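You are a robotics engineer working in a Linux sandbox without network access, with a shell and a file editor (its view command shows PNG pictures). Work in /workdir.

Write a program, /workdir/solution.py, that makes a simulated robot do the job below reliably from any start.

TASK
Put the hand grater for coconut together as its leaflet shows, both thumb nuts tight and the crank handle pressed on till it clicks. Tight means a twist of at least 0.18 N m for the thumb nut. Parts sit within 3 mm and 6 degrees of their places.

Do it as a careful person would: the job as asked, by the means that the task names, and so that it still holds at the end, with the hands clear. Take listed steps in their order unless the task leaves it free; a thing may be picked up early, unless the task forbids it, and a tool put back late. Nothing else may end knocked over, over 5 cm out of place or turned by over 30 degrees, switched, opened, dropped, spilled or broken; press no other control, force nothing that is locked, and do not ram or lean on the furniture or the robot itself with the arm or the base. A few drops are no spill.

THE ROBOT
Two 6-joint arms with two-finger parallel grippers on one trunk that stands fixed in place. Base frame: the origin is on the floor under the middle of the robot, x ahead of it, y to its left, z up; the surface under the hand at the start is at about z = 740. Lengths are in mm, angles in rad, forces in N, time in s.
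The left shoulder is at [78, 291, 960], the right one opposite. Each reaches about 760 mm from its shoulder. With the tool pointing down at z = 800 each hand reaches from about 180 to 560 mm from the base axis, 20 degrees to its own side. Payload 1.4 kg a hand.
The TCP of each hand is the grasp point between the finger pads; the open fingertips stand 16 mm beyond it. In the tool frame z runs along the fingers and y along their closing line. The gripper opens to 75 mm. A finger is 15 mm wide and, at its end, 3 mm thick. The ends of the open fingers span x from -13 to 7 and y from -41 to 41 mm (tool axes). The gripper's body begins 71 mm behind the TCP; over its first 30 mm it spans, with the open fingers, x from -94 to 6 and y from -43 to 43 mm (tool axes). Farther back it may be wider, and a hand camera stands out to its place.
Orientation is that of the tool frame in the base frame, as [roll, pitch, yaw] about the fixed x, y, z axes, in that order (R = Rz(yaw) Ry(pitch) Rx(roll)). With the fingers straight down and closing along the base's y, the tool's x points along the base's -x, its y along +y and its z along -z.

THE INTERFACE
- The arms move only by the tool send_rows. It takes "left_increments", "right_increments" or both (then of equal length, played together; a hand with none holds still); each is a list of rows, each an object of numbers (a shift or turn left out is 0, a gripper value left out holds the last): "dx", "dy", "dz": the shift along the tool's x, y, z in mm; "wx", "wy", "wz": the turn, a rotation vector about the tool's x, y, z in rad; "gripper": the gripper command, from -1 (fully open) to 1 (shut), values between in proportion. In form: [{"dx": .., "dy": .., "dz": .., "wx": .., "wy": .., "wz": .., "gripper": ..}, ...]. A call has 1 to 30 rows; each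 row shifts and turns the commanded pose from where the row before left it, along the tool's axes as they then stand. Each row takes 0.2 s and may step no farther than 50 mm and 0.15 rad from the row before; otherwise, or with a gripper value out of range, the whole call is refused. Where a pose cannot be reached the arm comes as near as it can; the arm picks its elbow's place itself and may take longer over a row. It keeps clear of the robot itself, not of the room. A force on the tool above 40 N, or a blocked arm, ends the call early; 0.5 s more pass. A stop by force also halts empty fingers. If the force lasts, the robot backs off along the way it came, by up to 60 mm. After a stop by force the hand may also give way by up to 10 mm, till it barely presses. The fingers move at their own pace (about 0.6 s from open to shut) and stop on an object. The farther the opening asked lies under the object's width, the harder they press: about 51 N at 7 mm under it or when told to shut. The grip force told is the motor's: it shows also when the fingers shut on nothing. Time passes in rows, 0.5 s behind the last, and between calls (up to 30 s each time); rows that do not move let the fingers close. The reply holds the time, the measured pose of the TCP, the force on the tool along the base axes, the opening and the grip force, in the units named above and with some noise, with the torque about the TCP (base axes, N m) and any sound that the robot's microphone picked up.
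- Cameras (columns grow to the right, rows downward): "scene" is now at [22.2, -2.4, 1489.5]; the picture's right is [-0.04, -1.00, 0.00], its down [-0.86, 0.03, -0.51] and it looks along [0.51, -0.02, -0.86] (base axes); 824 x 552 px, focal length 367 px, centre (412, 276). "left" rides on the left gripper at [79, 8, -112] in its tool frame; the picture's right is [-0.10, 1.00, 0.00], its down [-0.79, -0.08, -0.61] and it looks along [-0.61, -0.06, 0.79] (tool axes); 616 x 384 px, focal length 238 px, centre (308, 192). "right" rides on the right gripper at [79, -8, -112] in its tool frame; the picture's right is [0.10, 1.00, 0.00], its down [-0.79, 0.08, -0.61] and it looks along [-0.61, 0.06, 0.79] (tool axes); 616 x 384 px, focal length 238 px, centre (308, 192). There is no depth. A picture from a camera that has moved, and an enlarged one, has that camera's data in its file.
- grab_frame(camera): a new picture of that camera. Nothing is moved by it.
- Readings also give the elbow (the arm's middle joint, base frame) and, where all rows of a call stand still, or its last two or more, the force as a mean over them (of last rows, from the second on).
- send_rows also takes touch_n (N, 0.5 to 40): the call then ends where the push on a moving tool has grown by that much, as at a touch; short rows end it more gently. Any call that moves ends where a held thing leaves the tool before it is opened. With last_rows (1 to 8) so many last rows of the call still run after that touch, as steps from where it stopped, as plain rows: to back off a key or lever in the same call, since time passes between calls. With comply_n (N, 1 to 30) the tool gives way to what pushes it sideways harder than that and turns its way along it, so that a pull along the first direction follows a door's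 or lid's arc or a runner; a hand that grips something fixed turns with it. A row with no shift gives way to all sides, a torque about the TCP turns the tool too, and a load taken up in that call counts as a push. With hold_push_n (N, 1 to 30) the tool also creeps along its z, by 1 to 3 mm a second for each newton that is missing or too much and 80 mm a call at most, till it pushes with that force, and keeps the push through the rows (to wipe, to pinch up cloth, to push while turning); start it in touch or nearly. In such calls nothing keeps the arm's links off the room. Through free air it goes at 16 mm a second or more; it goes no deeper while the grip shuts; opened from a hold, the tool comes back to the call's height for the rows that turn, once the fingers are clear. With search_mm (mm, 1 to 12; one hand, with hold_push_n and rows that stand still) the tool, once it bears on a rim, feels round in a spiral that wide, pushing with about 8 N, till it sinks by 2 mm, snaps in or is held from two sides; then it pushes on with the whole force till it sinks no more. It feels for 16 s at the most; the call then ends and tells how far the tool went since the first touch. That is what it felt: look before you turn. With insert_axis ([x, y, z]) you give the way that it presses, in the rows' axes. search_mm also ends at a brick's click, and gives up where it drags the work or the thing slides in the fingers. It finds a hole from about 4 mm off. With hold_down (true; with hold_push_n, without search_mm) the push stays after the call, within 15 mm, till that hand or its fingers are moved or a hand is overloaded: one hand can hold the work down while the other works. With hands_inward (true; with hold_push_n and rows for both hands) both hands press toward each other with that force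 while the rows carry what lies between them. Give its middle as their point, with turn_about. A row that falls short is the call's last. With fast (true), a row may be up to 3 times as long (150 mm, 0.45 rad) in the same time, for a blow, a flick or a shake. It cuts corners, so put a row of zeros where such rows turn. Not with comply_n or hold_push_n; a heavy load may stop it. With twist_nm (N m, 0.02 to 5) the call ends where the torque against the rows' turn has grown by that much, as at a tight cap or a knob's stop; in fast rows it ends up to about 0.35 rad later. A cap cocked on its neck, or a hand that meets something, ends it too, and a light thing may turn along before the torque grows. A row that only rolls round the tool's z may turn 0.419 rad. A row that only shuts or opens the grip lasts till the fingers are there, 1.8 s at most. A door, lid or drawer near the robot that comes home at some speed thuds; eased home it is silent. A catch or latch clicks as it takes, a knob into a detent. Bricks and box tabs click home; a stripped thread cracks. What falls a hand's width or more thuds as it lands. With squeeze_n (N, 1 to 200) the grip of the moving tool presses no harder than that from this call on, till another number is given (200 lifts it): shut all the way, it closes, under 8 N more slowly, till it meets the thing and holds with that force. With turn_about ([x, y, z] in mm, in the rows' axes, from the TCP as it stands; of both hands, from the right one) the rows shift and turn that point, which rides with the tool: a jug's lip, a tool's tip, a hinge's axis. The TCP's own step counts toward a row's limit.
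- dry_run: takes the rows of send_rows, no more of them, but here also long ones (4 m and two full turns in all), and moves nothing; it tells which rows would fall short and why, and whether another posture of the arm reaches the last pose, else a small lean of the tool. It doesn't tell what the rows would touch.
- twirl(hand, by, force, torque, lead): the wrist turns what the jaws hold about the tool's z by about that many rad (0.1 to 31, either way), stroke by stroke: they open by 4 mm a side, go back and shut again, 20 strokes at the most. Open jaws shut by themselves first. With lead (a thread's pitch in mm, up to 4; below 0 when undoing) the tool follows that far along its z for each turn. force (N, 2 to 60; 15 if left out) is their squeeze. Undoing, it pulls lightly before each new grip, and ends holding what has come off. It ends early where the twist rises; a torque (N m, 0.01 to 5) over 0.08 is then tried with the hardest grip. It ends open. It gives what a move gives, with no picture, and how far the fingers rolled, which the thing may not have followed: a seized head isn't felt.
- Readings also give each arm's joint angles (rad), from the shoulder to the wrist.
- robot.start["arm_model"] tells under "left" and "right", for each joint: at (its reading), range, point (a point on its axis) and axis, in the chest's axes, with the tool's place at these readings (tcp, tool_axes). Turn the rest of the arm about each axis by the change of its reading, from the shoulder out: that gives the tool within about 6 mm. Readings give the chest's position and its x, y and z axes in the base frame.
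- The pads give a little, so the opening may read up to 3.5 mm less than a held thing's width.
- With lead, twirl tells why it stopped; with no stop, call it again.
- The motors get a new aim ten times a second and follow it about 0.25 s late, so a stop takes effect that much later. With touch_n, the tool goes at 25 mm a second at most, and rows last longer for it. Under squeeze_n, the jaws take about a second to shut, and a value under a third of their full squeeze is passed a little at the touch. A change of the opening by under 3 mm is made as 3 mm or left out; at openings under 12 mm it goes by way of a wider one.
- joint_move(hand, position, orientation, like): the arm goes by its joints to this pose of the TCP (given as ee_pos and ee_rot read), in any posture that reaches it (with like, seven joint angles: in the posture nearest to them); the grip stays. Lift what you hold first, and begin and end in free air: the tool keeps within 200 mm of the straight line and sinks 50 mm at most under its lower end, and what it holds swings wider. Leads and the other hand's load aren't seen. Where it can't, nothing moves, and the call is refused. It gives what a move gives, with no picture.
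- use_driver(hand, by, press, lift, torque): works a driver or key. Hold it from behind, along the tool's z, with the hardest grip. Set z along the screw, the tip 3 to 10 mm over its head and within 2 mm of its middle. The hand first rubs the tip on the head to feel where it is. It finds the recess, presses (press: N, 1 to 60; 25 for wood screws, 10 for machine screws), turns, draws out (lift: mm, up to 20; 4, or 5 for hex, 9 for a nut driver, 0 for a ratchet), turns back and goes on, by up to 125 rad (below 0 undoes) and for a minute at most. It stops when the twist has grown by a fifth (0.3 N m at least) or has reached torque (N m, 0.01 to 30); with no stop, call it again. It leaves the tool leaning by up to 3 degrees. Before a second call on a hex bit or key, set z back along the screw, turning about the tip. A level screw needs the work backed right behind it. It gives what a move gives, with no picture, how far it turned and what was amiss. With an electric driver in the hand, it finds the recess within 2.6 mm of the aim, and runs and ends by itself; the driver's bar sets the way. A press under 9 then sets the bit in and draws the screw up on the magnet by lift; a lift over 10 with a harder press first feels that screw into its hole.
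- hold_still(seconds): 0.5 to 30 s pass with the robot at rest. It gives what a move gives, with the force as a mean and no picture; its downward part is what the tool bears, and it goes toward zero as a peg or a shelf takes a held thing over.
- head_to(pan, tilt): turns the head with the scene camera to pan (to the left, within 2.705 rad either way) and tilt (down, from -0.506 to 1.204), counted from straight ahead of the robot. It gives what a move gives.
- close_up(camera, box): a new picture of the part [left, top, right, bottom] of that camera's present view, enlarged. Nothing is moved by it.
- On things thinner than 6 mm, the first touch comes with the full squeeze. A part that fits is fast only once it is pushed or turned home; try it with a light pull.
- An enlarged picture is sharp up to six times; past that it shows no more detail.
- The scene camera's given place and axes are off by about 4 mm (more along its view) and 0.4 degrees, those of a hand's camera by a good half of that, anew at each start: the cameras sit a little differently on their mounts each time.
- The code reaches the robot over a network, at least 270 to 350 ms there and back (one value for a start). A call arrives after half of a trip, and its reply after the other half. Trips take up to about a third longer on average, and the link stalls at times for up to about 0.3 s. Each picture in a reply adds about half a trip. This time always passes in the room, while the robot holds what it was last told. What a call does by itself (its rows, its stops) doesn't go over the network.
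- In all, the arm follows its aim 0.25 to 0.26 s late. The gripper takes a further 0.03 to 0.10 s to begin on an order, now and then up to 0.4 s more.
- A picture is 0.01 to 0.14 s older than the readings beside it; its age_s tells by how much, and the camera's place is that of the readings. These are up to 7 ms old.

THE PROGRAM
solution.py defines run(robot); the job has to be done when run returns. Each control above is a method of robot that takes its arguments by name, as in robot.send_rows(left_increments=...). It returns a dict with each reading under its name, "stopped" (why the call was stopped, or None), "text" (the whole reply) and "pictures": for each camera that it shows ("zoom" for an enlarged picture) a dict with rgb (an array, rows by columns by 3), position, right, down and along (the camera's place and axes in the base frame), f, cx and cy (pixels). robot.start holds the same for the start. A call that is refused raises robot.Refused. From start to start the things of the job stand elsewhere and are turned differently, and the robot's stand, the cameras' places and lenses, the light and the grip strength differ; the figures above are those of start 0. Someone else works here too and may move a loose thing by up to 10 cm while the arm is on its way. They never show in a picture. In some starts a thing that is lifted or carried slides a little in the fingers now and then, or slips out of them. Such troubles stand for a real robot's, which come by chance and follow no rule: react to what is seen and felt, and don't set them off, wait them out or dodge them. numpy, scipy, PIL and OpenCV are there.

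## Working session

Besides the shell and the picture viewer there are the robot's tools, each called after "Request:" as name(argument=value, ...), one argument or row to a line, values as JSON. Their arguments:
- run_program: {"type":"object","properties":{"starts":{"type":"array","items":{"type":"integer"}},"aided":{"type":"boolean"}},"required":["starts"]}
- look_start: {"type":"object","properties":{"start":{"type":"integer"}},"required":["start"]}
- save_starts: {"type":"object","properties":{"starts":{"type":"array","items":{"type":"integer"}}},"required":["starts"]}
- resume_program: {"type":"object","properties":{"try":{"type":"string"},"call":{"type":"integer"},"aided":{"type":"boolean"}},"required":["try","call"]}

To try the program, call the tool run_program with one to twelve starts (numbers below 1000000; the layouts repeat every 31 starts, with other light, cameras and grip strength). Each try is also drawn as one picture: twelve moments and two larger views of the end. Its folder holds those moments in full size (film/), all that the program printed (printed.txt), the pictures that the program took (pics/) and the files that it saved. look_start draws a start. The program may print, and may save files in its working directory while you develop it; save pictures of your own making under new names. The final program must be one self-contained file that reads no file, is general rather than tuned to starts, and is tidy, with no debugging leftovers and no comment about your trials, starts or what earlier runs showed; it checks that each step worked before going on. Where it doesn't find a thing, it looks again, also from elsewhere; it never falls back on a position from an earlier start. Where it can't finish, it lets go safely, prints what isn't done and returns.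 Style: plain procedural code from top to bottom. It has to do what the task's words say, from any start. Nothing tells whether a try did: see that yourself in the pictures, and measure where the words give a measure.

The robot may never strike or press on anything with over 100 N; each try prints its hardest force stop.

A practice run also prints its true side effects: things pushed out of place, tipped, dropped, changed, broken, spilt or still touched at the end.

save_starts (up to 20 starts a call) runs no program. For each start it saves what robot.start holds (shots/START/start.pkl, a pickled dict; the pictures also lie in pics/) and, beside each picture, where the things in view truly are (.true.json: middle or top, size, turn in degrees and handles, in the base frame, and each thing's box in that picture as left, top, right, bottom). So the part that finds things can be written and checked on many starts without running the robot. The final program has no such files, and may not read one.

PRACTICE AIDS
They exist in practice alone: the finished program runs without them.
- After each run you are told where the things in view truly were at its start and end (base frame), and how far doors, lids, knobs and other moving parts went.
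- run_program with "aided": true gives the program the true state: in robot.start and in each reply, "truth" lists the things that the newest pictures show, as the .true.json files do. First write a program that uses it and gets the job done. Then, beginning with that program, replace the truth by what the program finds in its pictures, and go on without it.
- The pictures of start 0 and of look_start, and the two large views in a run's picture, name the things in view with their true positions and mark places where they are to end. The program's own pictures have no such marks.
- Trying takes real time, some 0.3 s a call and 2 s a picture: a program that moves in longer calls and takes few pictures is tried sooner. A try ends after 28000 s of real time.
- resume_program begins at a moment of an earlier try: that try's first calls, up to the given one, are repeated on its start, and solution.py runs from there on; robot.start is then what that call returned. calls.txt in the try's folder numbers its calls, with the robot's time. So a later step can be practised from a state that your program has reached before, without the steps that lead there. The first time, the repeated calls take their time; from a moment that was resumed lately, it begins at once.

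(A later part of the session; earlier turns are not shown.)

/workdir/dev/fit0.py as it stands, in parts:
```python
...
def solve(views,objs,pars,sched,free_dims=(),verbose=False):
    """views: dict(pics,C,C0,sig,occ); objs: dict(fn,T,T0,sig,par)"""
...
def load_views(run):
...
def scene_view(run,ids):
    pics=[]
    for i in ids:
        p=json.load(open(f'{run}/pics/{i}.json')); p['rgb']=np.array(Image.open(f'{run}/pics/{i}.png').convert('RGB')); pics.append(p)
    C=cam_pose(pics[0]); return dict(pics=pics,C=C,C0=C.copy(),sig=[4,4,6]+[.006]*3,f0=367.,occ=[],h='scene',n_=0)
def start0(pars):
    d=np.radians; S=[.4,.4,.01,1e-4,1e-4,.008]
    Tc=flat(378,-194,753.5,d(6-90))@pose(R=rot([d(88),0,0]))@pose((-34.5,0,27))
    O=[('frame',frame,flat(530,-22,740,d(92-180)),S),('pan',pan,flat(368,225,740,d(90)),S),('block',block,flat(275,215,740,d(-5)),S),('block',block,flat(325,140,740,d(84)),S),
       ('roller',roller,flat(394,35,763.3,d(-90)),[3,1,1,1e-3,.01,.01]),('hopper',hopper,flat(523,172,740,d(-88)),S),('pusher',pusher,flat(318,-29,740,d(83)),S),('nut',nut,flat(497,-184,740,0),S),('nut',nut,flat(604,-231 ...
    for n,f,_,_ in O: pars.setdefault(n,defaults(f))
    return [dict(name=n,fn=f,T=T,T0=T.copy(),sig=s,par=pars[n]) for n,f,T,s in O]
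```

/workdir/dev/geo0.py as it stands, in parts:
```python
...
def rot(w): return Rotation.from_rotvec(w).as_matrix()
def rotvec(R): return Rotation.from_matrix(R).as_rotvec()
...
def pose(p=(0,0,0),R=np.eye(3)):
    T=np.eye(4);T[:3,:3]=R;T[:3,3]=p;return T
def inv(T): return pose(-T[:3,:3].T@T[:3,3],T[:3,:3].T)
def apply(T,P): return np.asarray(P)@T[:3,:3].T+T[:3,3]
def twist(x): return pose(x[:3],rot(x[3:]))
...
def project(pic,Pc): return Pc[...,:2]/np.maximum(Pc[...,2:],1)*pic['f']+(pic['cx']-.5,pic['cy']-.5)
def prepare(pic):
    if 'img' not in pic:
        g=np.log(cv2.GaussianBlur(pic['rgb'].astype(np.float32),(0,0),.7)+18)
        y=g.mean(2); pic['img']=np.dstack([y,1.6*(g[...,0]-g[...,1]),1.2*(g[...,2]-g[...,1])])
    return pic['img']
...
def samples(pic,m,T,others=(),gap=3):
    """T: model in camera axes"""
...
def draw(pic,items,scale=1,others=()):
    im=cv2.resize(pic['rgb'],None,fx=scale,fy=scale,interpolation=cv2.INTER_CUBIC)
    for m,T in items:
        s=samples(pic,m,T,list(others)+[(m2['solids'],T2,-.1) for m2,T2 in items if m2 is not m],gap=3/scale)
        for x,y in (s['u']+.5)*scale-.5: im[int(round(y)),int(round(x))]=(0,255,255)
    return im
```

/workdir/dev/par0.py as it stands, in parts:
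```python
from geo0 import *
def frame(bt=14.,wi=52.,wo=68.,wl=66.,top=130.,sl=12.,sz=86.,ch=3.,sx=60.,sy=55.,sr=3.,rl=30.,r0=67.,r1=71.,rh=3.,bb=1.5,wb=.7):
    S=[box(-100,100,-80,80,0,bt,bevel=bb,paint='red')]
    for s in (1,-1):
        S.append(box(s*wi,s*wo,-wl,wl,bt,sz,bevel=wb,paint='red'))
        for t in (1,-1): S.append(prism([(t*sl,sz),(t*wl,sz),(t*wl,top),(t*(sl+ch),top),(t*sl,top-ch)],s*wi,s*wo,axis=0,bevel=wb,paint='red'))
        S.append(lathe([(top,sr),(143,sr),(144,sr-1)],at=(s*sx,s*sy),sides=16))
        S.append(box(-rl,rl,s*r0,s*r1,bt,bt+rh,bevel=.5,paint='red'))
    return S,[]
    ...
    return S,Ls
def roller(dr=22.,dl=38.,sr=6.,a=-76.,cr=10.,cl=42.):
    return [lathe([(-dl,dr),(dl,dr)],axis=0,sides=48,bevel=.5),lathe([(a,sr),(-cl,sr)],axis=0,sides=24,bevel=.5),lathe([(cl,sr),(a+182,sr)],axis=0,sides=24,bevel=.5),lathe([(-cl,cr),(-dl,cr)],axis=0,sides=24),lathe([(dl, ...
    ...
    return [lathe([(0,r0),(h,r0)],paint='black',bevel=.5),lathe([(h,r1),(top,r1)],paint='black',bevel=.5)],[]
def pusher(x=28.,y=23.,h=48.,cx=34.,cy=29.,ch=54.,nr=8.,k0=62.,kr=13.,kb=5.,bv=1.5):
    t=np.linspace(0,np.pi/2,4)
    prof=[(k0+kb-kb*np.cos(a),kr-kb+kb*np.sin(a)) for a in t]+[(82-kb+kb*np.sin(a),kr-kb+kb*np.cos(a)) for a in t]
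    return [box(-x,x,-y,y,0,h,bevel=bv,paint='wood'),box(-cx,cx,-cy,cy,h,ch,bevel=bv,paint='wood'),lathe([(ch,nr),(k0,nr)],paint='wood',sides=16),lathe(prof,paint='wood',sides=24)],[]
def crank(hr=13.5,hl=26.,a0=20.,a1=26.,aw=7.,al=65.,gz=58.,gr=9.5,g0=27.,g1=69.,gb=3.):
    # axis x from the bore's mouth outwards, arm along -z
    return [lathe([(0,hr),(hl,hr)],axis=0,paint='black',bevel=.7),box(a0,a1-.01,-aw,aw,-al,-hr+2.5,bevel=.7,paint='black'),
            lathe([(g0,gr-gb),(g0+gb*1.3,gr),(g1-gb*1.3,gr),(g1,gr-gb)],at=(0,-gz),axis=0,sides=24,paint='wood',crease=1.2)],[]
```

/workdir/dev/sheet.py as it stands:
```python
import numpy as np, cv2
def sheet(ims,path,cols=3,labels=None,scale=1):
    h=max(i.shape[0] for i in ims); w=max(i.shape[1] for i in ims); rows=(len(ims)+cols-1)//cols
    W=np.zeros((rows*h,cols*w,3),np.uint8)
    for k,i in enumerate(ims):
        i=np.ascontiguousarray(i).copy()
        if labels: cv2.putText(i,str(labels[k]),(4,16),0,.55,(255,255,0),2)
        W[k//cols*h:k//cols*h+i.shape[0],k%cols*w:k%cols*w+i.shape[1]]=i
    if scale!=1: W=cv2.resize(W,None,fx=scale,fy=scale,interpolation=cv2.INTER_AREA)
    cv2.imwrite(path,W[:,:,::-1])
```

View /workdir/tmp/a.png

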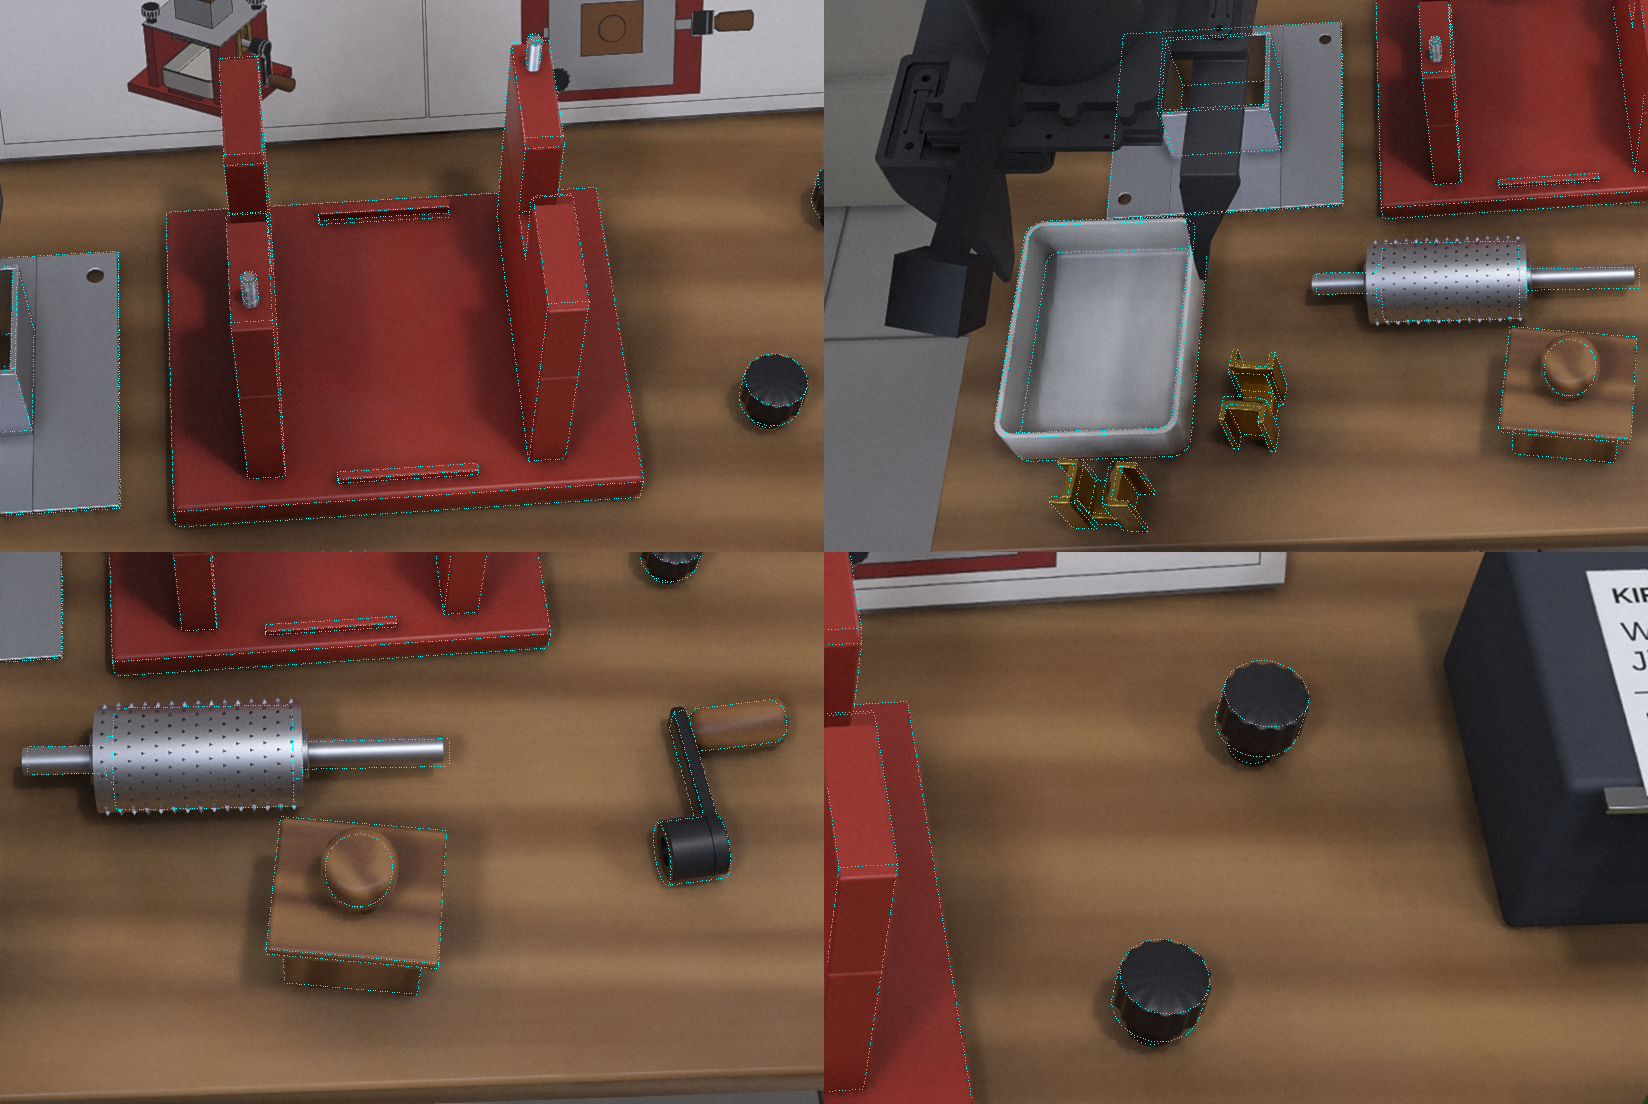

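```bash
cd /workdir; sed -i 's/def roller(dr=22.,dl=38.,sr=6.,a=-76.,cr=10.,cl=42.)/def roller(dr=22.,dl=43.,sr=5.,a=-76.,cr=10.,cl=46.)/; s/wl=66.,top/wl=68.,top/; s/sl=12.,sz/sl=11.,sz/; s/kr=13.,kb=5./kr=14.,kb=6./;s/hl=26.,a0=20.,a1=26./hl=25.,a0=19.,a1=25./' dev/par0.py
cat > tmp/t2.py <<'E'
import sys; sys.path.insert(0,'/workdir/dev')
from fit0 import *
import time
np.set_printoptions(precision=2,suppress=True,linewidth=200)
pars={}; objs=start0(pars)
sv=scene_view('runs/001_start0',['008_zoom','009_zoom','010_zoom','011_zoom'])
solve([sv],objs,pars,[(8,3),(6,2),(4,1.2)])
views=load_views('runs/004_start0')[:34]
fixed=[dict(o,sig=[1e-3]*3+[1e-5]*3,T0=o['T'].copy()) for o in objs]
for v in views:
    pic=v['pics'][0]; img=prepare(pic)
    gx=cv2.Sobel(img,cv2.CV_32F,1,0)/4; gy=cv2.Sobel(img,cv2.CV_32F,0,1)/4
    P=[];n=[]
    for o in objs:
        T=inv(v['C'])@o['T']; s=samples(pic,o['m'],T,v['occ'],gap=5); P.append(apply(T,s['P'])); n.append(s['n'])
    P=np.concatenate(P); n=np.concatenate(n)
    maps=[]
    for k in range(8):
        g=np.linalg.norm(gx*np.cos(k*np.pi/8)+gy*np.sin(k*np.pi/8),axis=2); maps.append(cv2.GaussianBlur(g/(g+.15),(0,0),1.5))
    maps=np.array(maps); kk=np.round(np.arctan2(n[:,1],n[:,0])/np.pi*8).astype(int)%8
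    a=np.radians(np.arange(-7,7.1,.5)); W=np.array(np.meshgrid(a,a,a[::2])).reshape(3,-1).T
    u=project(pic,np.einsum('kij,nj->kni',rot(W),P)).round().astype(int)
    sc=maps[kk[None],u[...,1].clip(0,383),u[...,0].clip(0,615)].mean(1)
    v['C']=v['C']@pose(R=rot(-W[sc.argmax()]))
    allp=v['pics']; v['pics']=allp[:1]
    solve([v],fixed,pars,[(10,4),(6,2),(4,1)]); v['pics']=allp
    solve([v],fixed,pars,[(4,1.2)])
    D=v['C']@inv(v['C0']); tcp=np.array(v['state'][v['h']+'_ee_pos'])
    print(v['n_'],v['h'],round(v['q'],2),v['n'],apply(D,tcp)-tcp,np.degrees(rotvec(D[:3,:3])))
pickle.dump((pars,[{k:x for k,x in o.items() if k not in('m','dP')} for o in objs],[v['C'] for v in views],sv['C']),open('tmp/fit.pkl','wb'))
E
time python3 tmp/t2.py
```

```text
2 left 0.79 2550.0 [ 3.79  6.13 -0.1 ] [ 0.49  3.41 -0.3 ]
5 left 0.79 1865.0 [6.5  9.71 1.44] [2.04 4.07 0.05]
8 left 0.78 1832.0 [ 4.99  9.97 -3.43] [ 2.55  3.11 -0.28]
11 left 0.79 2024.0 [ 3.17  7.36 -3.48] [ 1.39  3.58 -0.09]
14 left 0.76 1800.0 [ 2.82  6.23 -4.12] [ 1.03  4.26 -0.04]
17 left 0.78 1145.0 [ 4.8  10.82 -3.19] [2.92 2.77 0.02]
19 left 0.77 1965.0 [ 7.54 13.   -4.47] [3.22 3.41 0.07]
22 left 0.78 1030.0 [ 5.04 12.21 -6.01] [3.33 2.36 0.21]
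24 left 0.84 2173.0 [ 5.19  9.49 -5.81] [2.98 3.38 0.03]
28 left 0.81 1718.0 [ 0.9   9.43 -5.64] [2.67 3.17 0.05]
31 left 0.8 1787.0 [ 2.52  4.86 -2.54] [3.1  3.12 0.51]
34 left 0.76 1375.0 [ 1.69  7.64 -3.48] [2.61 2.44 0.68]
37 left 0.78 952.0 [ 6.09  7.99 -0.9 ] [2.84 3.17 0.07]
39 left 0.77 1224.0 [ 2.54  9.24 -2.18] [ 2.14  3.13 -0.19]
41 left 0.79 1138.0 [ 6.19 10.53 -2.25] [2.83 2.13 0.1 ]
43 left 0.79 994.0 [ 5.81 12.32 -4.96] [3.37 2.36 0.15]
45 left 0.79 726.0 [ 3.99 -0.13  3.55] [2.26 3.2  0.03]
47 left 0.79 552.0 [ 2.22 -4.84  2.34] [2.29 3.08 0.06]
49 left 0.79 501.0 [ 2.67 -3.96  2.17] [0.55 3.82 0.1 ]
51 right 0.74 927.0 [ 2.51 -2.03  3.47] [ 0.26  0.57 -2.9 ]
53 right 0.74 1135.0 [ 2.3  -3.14  3.34] [ 0.03  1.26 -3.31]
56 right 0.81 795.0 [ 0.79 -3.87  0.47] [ 0.39 -0.05 -2.82]
59 right 0.69 779.0 [ 0.16 -5.57  2.3 ] [ 1.73  0.86 -1.95]
62 right 0.69 843.0 [ 0.41 -8.4   0.16] [ 2.33  0.41 -0.81]
65 right 0.74 951.0 [ 2.33 -3.61  0.82] [ 0.62  0.77 -2.87]
67 right 0.78 1839.0 [ 2.99 -4.26 -0.26] [ 0.21  1.19 -2.68]
70 right 0.78 2571.0 [ 2.84 -4.6  -1.13] [ 0.26  1.81 -2.29]
73 right 0.79 1025.0 [ 0.48 -2.78 -0.76] [ 0.75  0.89 -2.2 ]
75 right 0.77 710.0 [ 2.55 -1.76  1.11] [ 0.81  1.15 -2.18]
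77 right 0.79 1118.0 [ 3.44 -3.07  1.36] [ 1.16  1.64 -1.94]
80 right 0.75 1051.0 [ 2.16 -1.34  3.11] [ 0.33  1.4  -2.42]
82 right 0.78 1223.0 [ 2.84 -2.61  2.97] [ 0.26  1.13 -2.74]
84 right 0.8 1188.0 [ 3.01 -2.41  1.19] [-0.12  0.88 -3.02]
86 right 0.81 551.0 [1.28 1.16 7.18] [ 0.01  0.41 -2.93]
real	0m54.739s
user	1m11.545s
sys	0m7.889s
```

```bash
cd /workdir; cat > tmp/t3.py <<'E'
import sys; sys.path.insert(0,'/workdir/dev')
from fit0 import *
np.set_printoptions(precision=2,suppress=True,linewidth=200)
pars,objs,Cs,Cs0=pickle.load(open('tmp/fit.pkl','rb'))
sv=scene_view('runs/001_start0',['008_zoom','009_zoom','010_zoom','011_zoom']); sv['C']=Cs0
views=load_views('runs/004_start0')[:34]
for v,C in zip(views,Cs): v['C']=C
solve(views+[sv],objs,pars,[(6,2),(6,2),(5,1.5),(4,1.2),(4,1),(3,.8),(3,.7),(3,.7)],free_dims=list(pars))
for k,p in pars.items(): print(k,{a:round(float(b),2) for a,b in p.items()})
for o in objs: print(o['name'],o['T'][:3,3],np.degrees(rotvec(o['T'][:3,:3])))
pickle.dump((pars,[{k:x for k,x in o.items() if k not in('m','dP')} for o in objs],[v['C'] for v in views],sv['C']),open('tmp/fit2.pkl','wb'))
ims=[];lab=[]
for v in views:
    for p in v['pics'][1:]:
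        ims.append(draw(p,[(o['m'],inv(v['C'])@o['T']) for o in objs],others=v['occ'])); lab.append(v['n_'])
sheet([ims[i] for i in (0,2,3,4,5,9,11,12,14)],'tmp/a.png',3)
sheet([ims[i] for i in (15,16,7)],'tmp/b.png',3)
E
time python3 tmp/t3.py
```

```text
frame {'bt': 18.63, 'wi': 52.16, 'wo': 68.07, 'wl': 68.15, 'top': 127.45, 'sl': 14.63, 'sz': 81.26, 'ch': 2.62, 'sx': 60.09, 'sy': 55.01, 'sr': 3.09, 'rl': 29.88, 'r0': 71.3, 'r1': 71.42, 'rh': 0.59, 'bb': 5.99, 'wb': 1.02}
pan {'x': 49.1, 'y': 65.98, 'r': 10.36, 'w': 1.17, 'h': 35.79, 'xb': 47.37, 'yb': 64.11, 'bv': 2.35}
block {'fi': 8.66, 'g': 9.23, 'w': 9.4, 'b': 17.1, 'fg': 9.57, 'bv': 0.65}
roller {'dr': 23.49, 'dl': 44.35, 'sr': 1.94, 'a': -77.03, 'cr': 11.28, 'cl': 45.27}
hopper {'x': 70.55, 'y': 68.33, 't': 1.71, 'cx': 33.19, 'cy': 28.87, 'w': 3.59, 'hx': 60.0, 'hy': 55.0, 'hr': 4.0}
pusher {'x': 27.35, 'y': 24.27, 'h': 50.61, 'cx': 33.84, 'cy': 28.7, 'ch': 51.14, 'nr': 10.29, 'k0': 63.27, 'kr': 14.88, 'kb': 4.54, 'bv': 0.87}
nut {'r0': 7.77, 'h': 14.09, 'r1': 13.53, 'top': 26.13}
crank {'hr': 13.13, 'hl': 24.8, 'a0': 18.38, 'a1': 24.86, 'aw': 6.78, 'al': 65.32, 'gz': 54.84, 'gr': 9.71, 'g0': 25.34, 'g1': 68.6, 'gb': 2.66}
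frame [530.85 -21.73 740.  ] [ -0.     0.   -87.61]
pan [367.72 225.38 740.  ] [ 0.    0.   90.05]
block [274.2  215.29 740.  ] [-0.   -0.   -5.13]
block [325.01 140.47 740.  ] [ 0.   -0.   83.56]
roller [394.06  35.01 762.93] [ -0.16  -0.16 -89.97]
hopper [523.56 172.6  740.  ] [  0.    -0.   -87.45]
pusher [317.31 -29.42 740.  ] [-0.    0.   82.82]
nut [ 497.07 -184.85  740.  ] [ 0.   -0.   -0.01]
nut [ 604.23 -231.78  740.  ] [ 0.   -0.    0.01]
crank [ 346.63 -162.78  752.94] [ 68.42 -62.69 -65.04]
real	0m38.405s
user	1m13.815s
sys	0m0.355s
```

View /workdir/tmp/a.png

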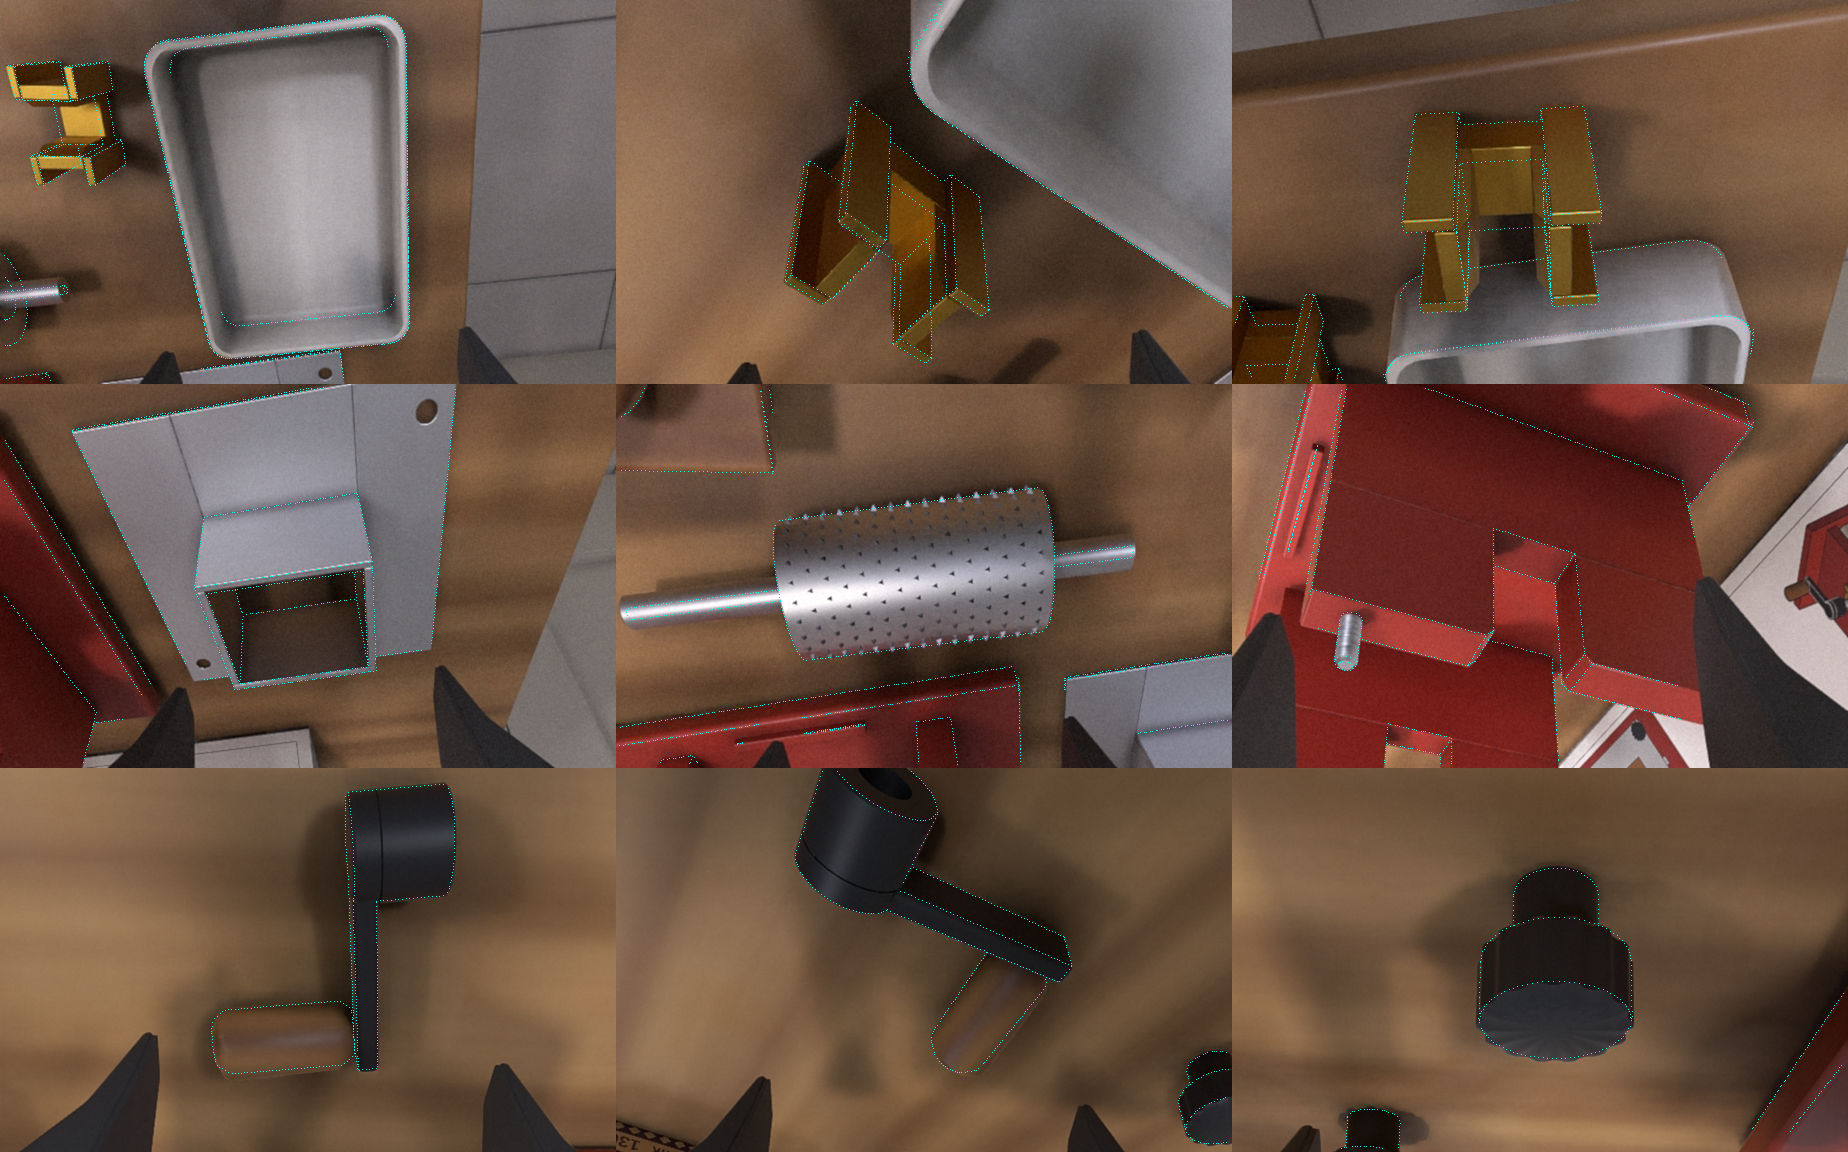

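View /workdir/tmp/b.png

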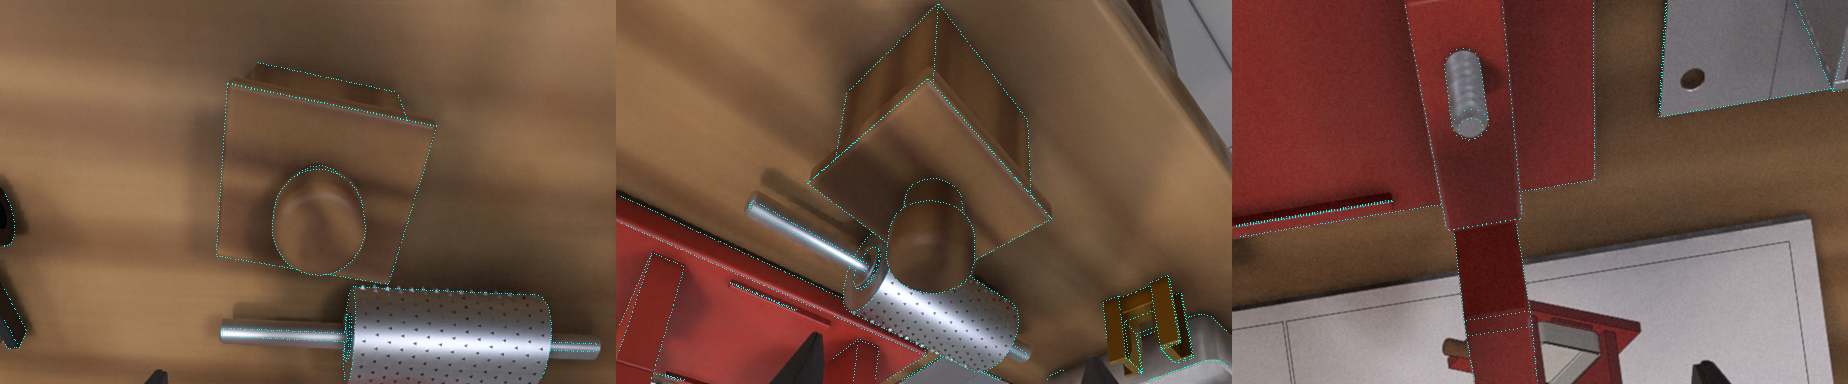

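```bash
cd /workdir; cat > dev/ortho.py <<'E'
from fit0 import *
def ortho(pic,T,axis,val,ra,rb,k=None,size=520,tick=5,gamma=.7):
    k=k or size/max(ra[1]-ra[0],rb[1]-rb[0])
    a=ra[0]+(np.arange(int((ra[1]-ra[0])*k))+.5)/k; b=rb[1]-(np.arange(int((rb[1]-rb[0])*k))+.5)/k
    P=np.insert(np.dstack(np.meshgrid(a,b)),axis,val,axis=2); u=project(pic,apply(T,P)).astype(np.float32)
    im=cv2.remap(pic['rgb'],u[...,0],u[...,1],cv2.INTER_CUBIC); im=(255*(im/255.)**gamma).astype(np.uint8)
    for x in range(int(np.ceil(ra[0]/tick))*tick,int(ra[1])+1,tick):
        for y in range(int(np.ceil(rb[0]/tick))*tick,int(rb[1])+1,tick): cv2.circle(im,(int((x-ra[0])*k),int((rb[1]-y)*k)),1,(0,255,255),-1)
        cv2.putText(im,str(x),(int((x-ra[0])*k)-8,im.shape[0]-4),0,.35,(255,255,255))
    for y in range(int(np.ceil(rb[0]/tick))*tick,int(rb[1])+1,tick): cv2.putText(im,str(y),(0,int((rb[1]-y)*k)+4),0,.35,(255,255,255))
    return im
E
cat > tmp/t4.py <<'E'
import sys; sys.path.insert(0,'/workdir/dev')
from ortho import *
pars,objs,Cs,Cs0=pickle.load(open('tmp/fit2.pkl','rb'))
views=load_views('runs/004_start0')[:34]
V={v['n_']:(v,C) for v,C in zip(views,Cs)}
def o(n,k,oi,*a,**kw): return ortho(V[n][0]['pics'][k],inv(V[n][1])@objs[oi]['T'],*a,**kw)
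ims=[o(5,1,3,2,44,(-26,26),(-26,26)),o(11,1,2,0,-11.5,(-26,26),(-4,48)),o(11,1,2,0,-8.6,(-26,26),(-4,48)),
 o(31,1,0,0,-68,(-30,30),(75,135)),o(14,1,5,2,50,(-40,40),(-40,40)),o(24,2,5,2,2,(45,75),(40,70)),
 o(19,1,4,2,0,(30,110),(-30,30)),o(19,1,4,2,0,(-82,-30),(-26,26)),o(70,1,6,1,-29,(-40,40),(20,90))]
sheet(ims,'tmp/a.png',3)
E
python3 tmp/t4.py
```

```text
(no output)
```

View /workdir/tmp/a.png

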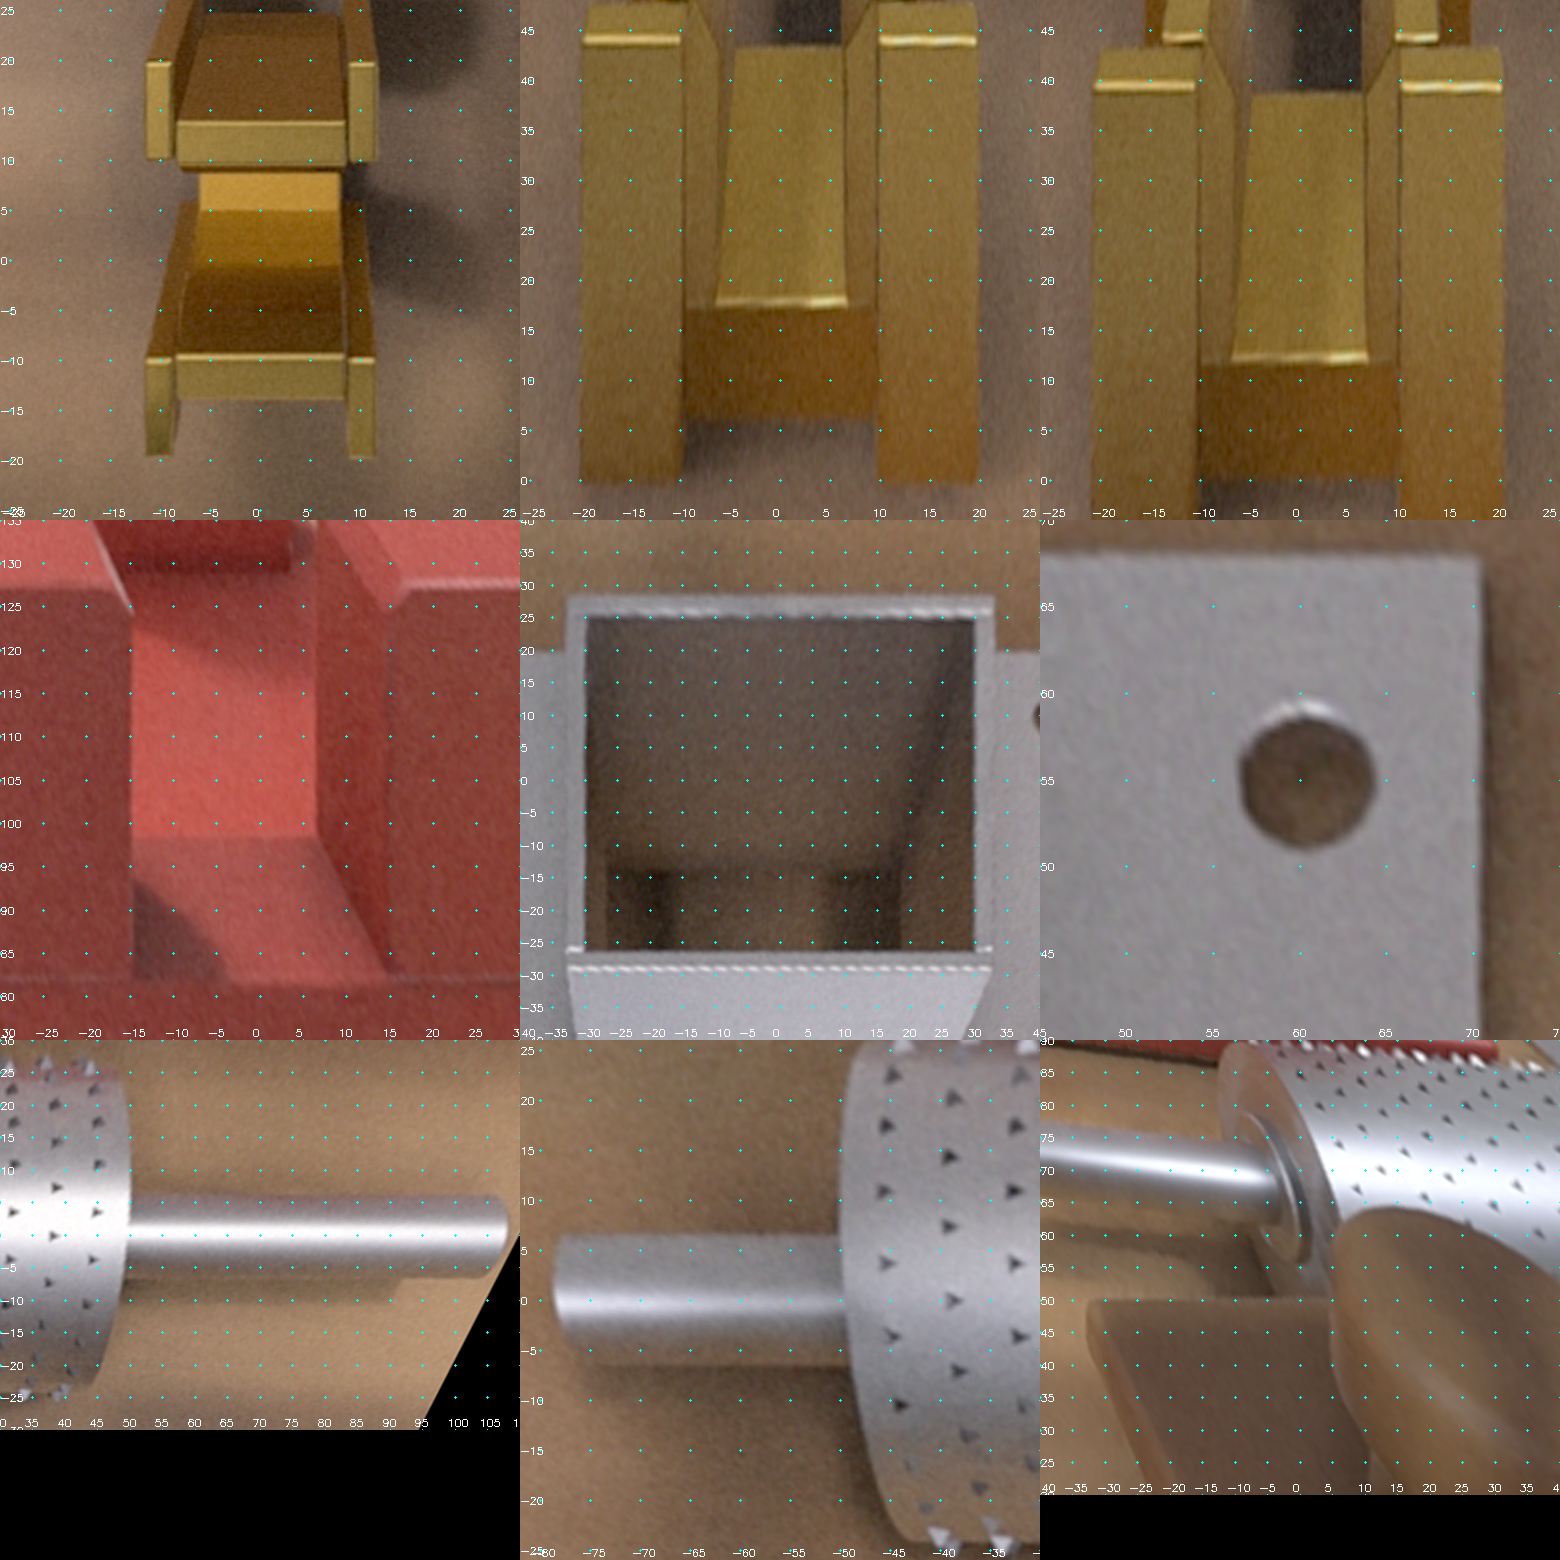

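```bash
cd /workdir
cat > tmp/t5.py <<'E'
import sys; sys.path.insert(0,'/workdir/dev')
from fit0 import *
from scipy.optimize import least_squares
np.set_printoptions(precision=2,suppress=True,linewidth=200)
pars,objs,Cs,Cs0=pickle.load(open('tmp/fit2.pkl','rb'))
views=load_views('runs/004_start0')[:34]
st=pickle.load(open('shots/0/start.pkl','rb'))
J=[0,1,3,4,5,6]
def chain(h,q):
    m=st['arm_model'][h]; T=pose((0,0,960)); ax=[];pt=[];Ts=[]
    for j in J:
        a=np.array(m['axis'][j]);a=a/np.linalg.norm(a);p=np.array(m['point'][j]); ax.append(T[:3,:3]@a); pt.append(apply(T,p))
        R=rot(a*(q[j]-m['at'][j])); T=T@pose(p-R@p,R); Ts.append(T)
    u,_,v=np.linalg.svd(np.array(m['tool_axes']).T)
    return np.array(ax),np.array(pt),T@pose(m['tcp'],u@v)
for h in ('left','right'):
    V=[(v,C) for v,C in zip(views,Cs) if v['h']==h]
    rows=[]
    for v,C in V:
        s=v['state']; q=s[h+'_joint angles']; ax,pt,Tf=chain(h,q)
        Tr=pose(s[h+'_ee_pos'],Rotation.from_euler('xyz',s[h+'_ee_rot']).as_matrix())
        M=inv(Tr)@v['C0']
        rows.append((ax,pt,Tr,v['C0'],C,q))
        #print(Tf[:3,3]-Tr[:3,3],np.degrees(rotvec(Tf[:3,:3]@Tr[:3,:3].T)),M[:3,3],np.degrees(rotvec(M[:3,:3])))
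    def torque(ax,pt,Tr):
        ms=[(1,(pt[1]+pt[2])/2,1.3),(2,(pt[2]+pt[3])/2,1.0),(3,pt[4],.45),(4,pt[5],.4),(5,apply(Tr,[-44,0,-95]),.8)]
        return np.array([sum(np.dot(ax[j],np.cross(c-pt[j],[0,0,-9.81*m]))/1000 for k,c,m in ms if k>=j) for j in range(6)])
    def pred(x,r,mode):
        ax,pt,Tr,C0,C,q=r; tq=torque(ax,pt,Tr)
        dq=x[:6].copy()
        if mode>0: dq+=x[12:18]*tq
        if mode>1: dq+=x[18:24]*np.tanh(tq/.05)
        T=np.eye(4)
        for a,p,d in zip(ax,pt,dq): R=rot(a*d); T=T@pose(p-R@p,R)
        return T@C0@twist(x[6:12])
    sig=np.r_[[.05]*6,[2]*3,[.004]*3,[.02]*6,[.02]*6]
    for mode in range(3):
        def res(x):
            o=[]
            for r in rows:
                D=inv(pred(x,r,mode))@r[4]; o+=list(D[:3,3]/.5)+list(rotvec(D[:3,:3])/.002)
            return np.r_[o,x/sig]
        s=least_squares(res,np.zeros(24),loss='soft_l1'); e=s.fun[:-24].reshape(-1,6)*np.r_[[.5]*3,[.002*57.3]*3]
        print(h,mode,'rms',e.std(0),'b',np.degrees(s.x[:6]),'mount',s.x[6:9],np.degrees(s.x[9:12]),'k',np.degrees(s.x[12:18]),'bl',np.degrees(s.x[18:]))
    # per-view joint errors with mount from the last fit
    for r in rows:
        x=s.x.copy()
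        def f(d):
            x[:6]=d; D=inv(pred(x,r,0))@r[4]; return np.r_[D[:3,3],rotvec(D[:3,:3])*300]
        print(np.degrees(least_squares(f,np.zeros(6)).x),torque(*r[:3]),np.array(r[5])[J])
E
python3 tmp/t5.py
```

```text
left 0 rms [2.5  1.97 2.32 0.27 0.34 0.23] b [-0.6   1.75 -1.46  2.95  0.69 -0.74] mount [0.99 6.19 3.65] [0.21 0.3  0.11] k [0. 0. 0. 0. 0. 0.] bl [0. 0. 0. 0. 0. 0.]
left 1 rms [2.56 1.92 2.32 0.22 0.34 0.23] b [-0.59  1.8  -2.2   2.87  0.76 -0.7 ] mount [1.04 6.15 4.15] [0.14 0.24 0.09] k [-0.   -0.01  0.12  0.42  0.36 -0.03] bl [0. 0. 0. 0. 0. 0.]
left 2 rms [2.56 1.92 2.33 0.21 0.34 0.23] b [-0.59  1.58 -1.93  2.57  0.76 -0.7 ] mount [1.06 6.12 4.23] [0.12 0.24 0.09] k [-0.   -0.01  0.12  0.43  0.06 -0.02] bl [-0.    0.23 -0.26  0.32  0.07 -0.54]
[-0.06  1.83 -2.34  3.74  0.61 -0.14] [ 0.    8.71  5.33  0.17 -0.   -0.  ] [0.19 0.41 1.65 1.08 1.57 0.19]
[-0.71  1.72 -1.87  3.37  0.82 -0.69] [ 0.    8.52  4.81  0.19 -0.    0.  ] [0.47 0.45 1.88 0.8  1.57 0.47]
[-1.62  2.57 -1.98  3.47  0.63 -1.7 ] [ 0.    6.8   5.04  0.76  0.07 -0.  ] [ 0.52  0.21  2.24  0.37  1.46 -0.33]
[-0.79  2.88 -1.13  1.55  0.08 -1.09] [ 0.    4.56  5.05  0.78 -0.08  0.  ] [ 0.38 -0.06  2.51  0.36  1.69  0.34]
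[-0.15  2.23 -2.54  3.84  0.48 -0.31] [ 0.   10.79  5.89  0.79 -0.06 -0.  ] [0.29 0.61 1.49 0.7  1.67 0.28]
[-0.5   1.69 -1.48  3.17  0.85 -0.68] [ 0.   10.46  5.77  0.45 -0.07 -0.  ] [0.59 0.58 1.22 1.19 1.67 0.58]
[-0.67  1.85 -1.76  3.33  0.92 -0.75] [ 0.   11.33  5.65  0.44 -0.07 -0.  ] [0.66 0.73 1.29 0.98 1.67 0.66]
[-0.64  1.68 -0.93  2.71  0.78 -0.86] [ 0.   10.54  5.95  0.63 -0.15 -0.  ] [0.72 0.57 1.23 1.1  1.8  0.69]
[-0.34  2.24 -2.18  3.43  0.56 -0.83] [ 0.   11.95  6.11  0.85 -0.16 -0.  ] [0.63 0.75 0.9  1.11 1.82 0.58]
[-0.32  2.77 -3.35  4.15  0.54 -0.69] [ 0.   12.88  6.03  0.85 -0.15  0.  ] [0.55 0.93 0.66 1.18 1.79 0.51]
[-0.95  2.79 -3.24  4.34  0.54 -1.22] [ 0.   11.21  6.02  0.71  0.13  0.  ] [ 0.42  0.65  1.1   1.09  1.37 -0.59]
[-0.82  1.25 -2.3   3.66  1.75 -0.81] [ 0.   12.51  5.65  0.56  0.14  0.  ] [ 0.43  0.93  0.58  1.42  1.35 -0.79]
[-1.    1.8  -1.94  3.63  0.72 -0.95] [ 0.   10.3   5.61  0.29  0.01  0.  ] [ 0.5   0.58  1.19  1.31  1.55 -0.02]
[ 0.1   2.21 -2.35  3.47  0.84 -0.03] [ 0.   10.15  5.65  0.33 -0.1  -0.  ] [0.48 0.56 1.27 1.23 1.72 0.99]
[-0.53  1.76 -1.76  3.01  0.99 -0.55] [ 0.   10.17  5.47  0.28 -0.01  0.  ] [0.62 0.58 1.01 1.5  1.58 0.69]
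[-0.69  1.18  0.12  2.05  0.73 -0.94] [ 0.    8.22  5.98  0.69 -0.19  0.  ] [0.76 0.27 1.44 1.15 1.85 0.71]
[-0.55  1.54 -1.2   2.66  0.67 -0.51] [ 0.    7.32  5.5   0.21 -0.    0.  ] [ 0.24  0.21  1.5   1.41  1.57 -0.46]
[-0.69  2.14 -2.71  3.33  0.6  -0.45] [ 0.    9.6   5.48  0.16 -0.    0.  ] [ 0.11  0.5   1.31  1.34  1.57 -1.28]
[-0.02  1.03 -0.27  1.79  0.66 -0.16] [ 0.    5.    5.61  0.32  0.1  -0.  ] [-0.16 -0.07  2.    1.13  1.43 -1.03]
right 0 rms [1.   1.07 0.96 0.16 0.22 0.19] b [-0.63  0.2  -0.27  0.36 -0.68  2.06] mount [-2.55  0.42  0.2 ] [-0.01 -0.06  0.02] k [0. 0. 0. 0. 0. 0.] bl [0. 0. 0. 0. 0. 0.]
right 1 rms [1.02 0.91 1.06 0.12 0.2  0.17] b [-0.6   0.35 -1.85  0.37 -0.68  2.09] mount [-2.79  1.07  0.71] [-0.15 -0.1   0.  ] k [-0.   -0.03  0.32 -0.07  1.16 -0.01] bl [0. 0. 0. 0. 0. 0.]
right 2 rms [1.02 0.91 1.07 0.12 0.2  0.17] b [-0.6   0.31 -1.62  0.31 -0.68  2.09] mount [-2.81  1.07  0.69] [-0.14 -0.1   0.  ] k [ 0.   -0.03  0.32 -0.07  1.36 -0.01] bl [ 0.    0.05 -0.23  0.06 -0.04 -0.16]
[-0.68  0.19 -0.36  0.46 -0.81  2.1 ] [0.   8.91 5.34 0.17 0.01 0.  ] [0.28 0.43 1.62 1.09 1.57 0.28]
[-0.83  0.2  -0.29  0.34 -0.87  2.11] [ 0.    9.4   4.85  0.19 -0.    0.  ] [0.28 0.56 1.75 0.82 1.57 0.29]
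[-1.1   0.26 -0.12 -0.22 -1.08  1.65] [ 0.    7.98  4.71  0.28 -0.23  0.  ] [0.36 0.39 2.   0.69 1.91 1.39]
[-0.6   0.04  0.22 -0.2  -1.03  2.01] [ 0.   10.71  5.52  0.8  -0.07 -0.  ] [0.28 0.65 1.64 0.51 1.68 0.27]
[-0.96  0.27  0.13 -0.29 -1.33  1.84] [ 0.    9.29  5.23  1.3  -0.1   0.  ] [ 0.3   0.5   2.05 -0.07  1.75  0.25]
[-0.72  0.22 -0.23  0.45 -0.69  2.13] [ 0.    9.02  5.68  0.5  -0.06  0.  ] [0.41 0.4  1.64 0.93 1.66 0.4 ]
[-0.56  0.11  0.29  0.19 -0.55  2.14] [ 0.    9.4   5.63  0.42 -0.08 -0.  ] [0.76 0.46 1.56 0.99 1.68 0.75]
[-0.67  0.15  0.37  0.31 -0.44  1.92] [ 0.    7.07  5.83  1.07 -0.05 -0.  ] [0.87 0.14 2.13 0.37 1.66 0.16]
[-0.36  0.23 -0.09  0.51 -0.69  2.12] [ 0.    9.46  6.04  0.72 -0.13  0.  ] [0.64 0.41 1.43 1.   1.77 0.6 ]
[-0.42  0.1   0.    0.36 -0.79  2.12] [ 0.   10.92  6.18  0.86 -0.14  0.  ] [0.51 0.59 1.19 0.98 1.78 0.48]
[-0.52  0.22 -0.15  0.36 -0.94  1.97] [ 0.   12.08  6.18  0.89 -0.13  0.  ] [0.47 0.76 0.93 1.05 1.77 0.43]
[-0.58 -0.08  0.22  0.23 -0.66  1.99] [ 0.   10.71  5.99  0.67  0.15  0.  ] [ 0.32  0.58  1.22  1.07  1.34 -0.7 ]
[-0.66  0.14 -0.29  0.65 -0.55  2.14] [0.   9.72 5.81 0.49 0.02 0.  ] [ 0.39  0.47  1.38  1.12  1.54 -0.13]
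[-0.37  0.27 -0.39  0.64 -0.36  2.5 ] [ 0.   10.1   5.4   0.2  -0.01  0.  ] [0.63 0.58 1.01 1.53 1.58 0.58]
[-0.34 -0.14 -0.35  0.68 -0.55  2.44] [ 0.    7.47  5.47  0.17 -0.   -0.  ] [ 0.24  0.24  1.48  1.43  1.58 -0.45]
```

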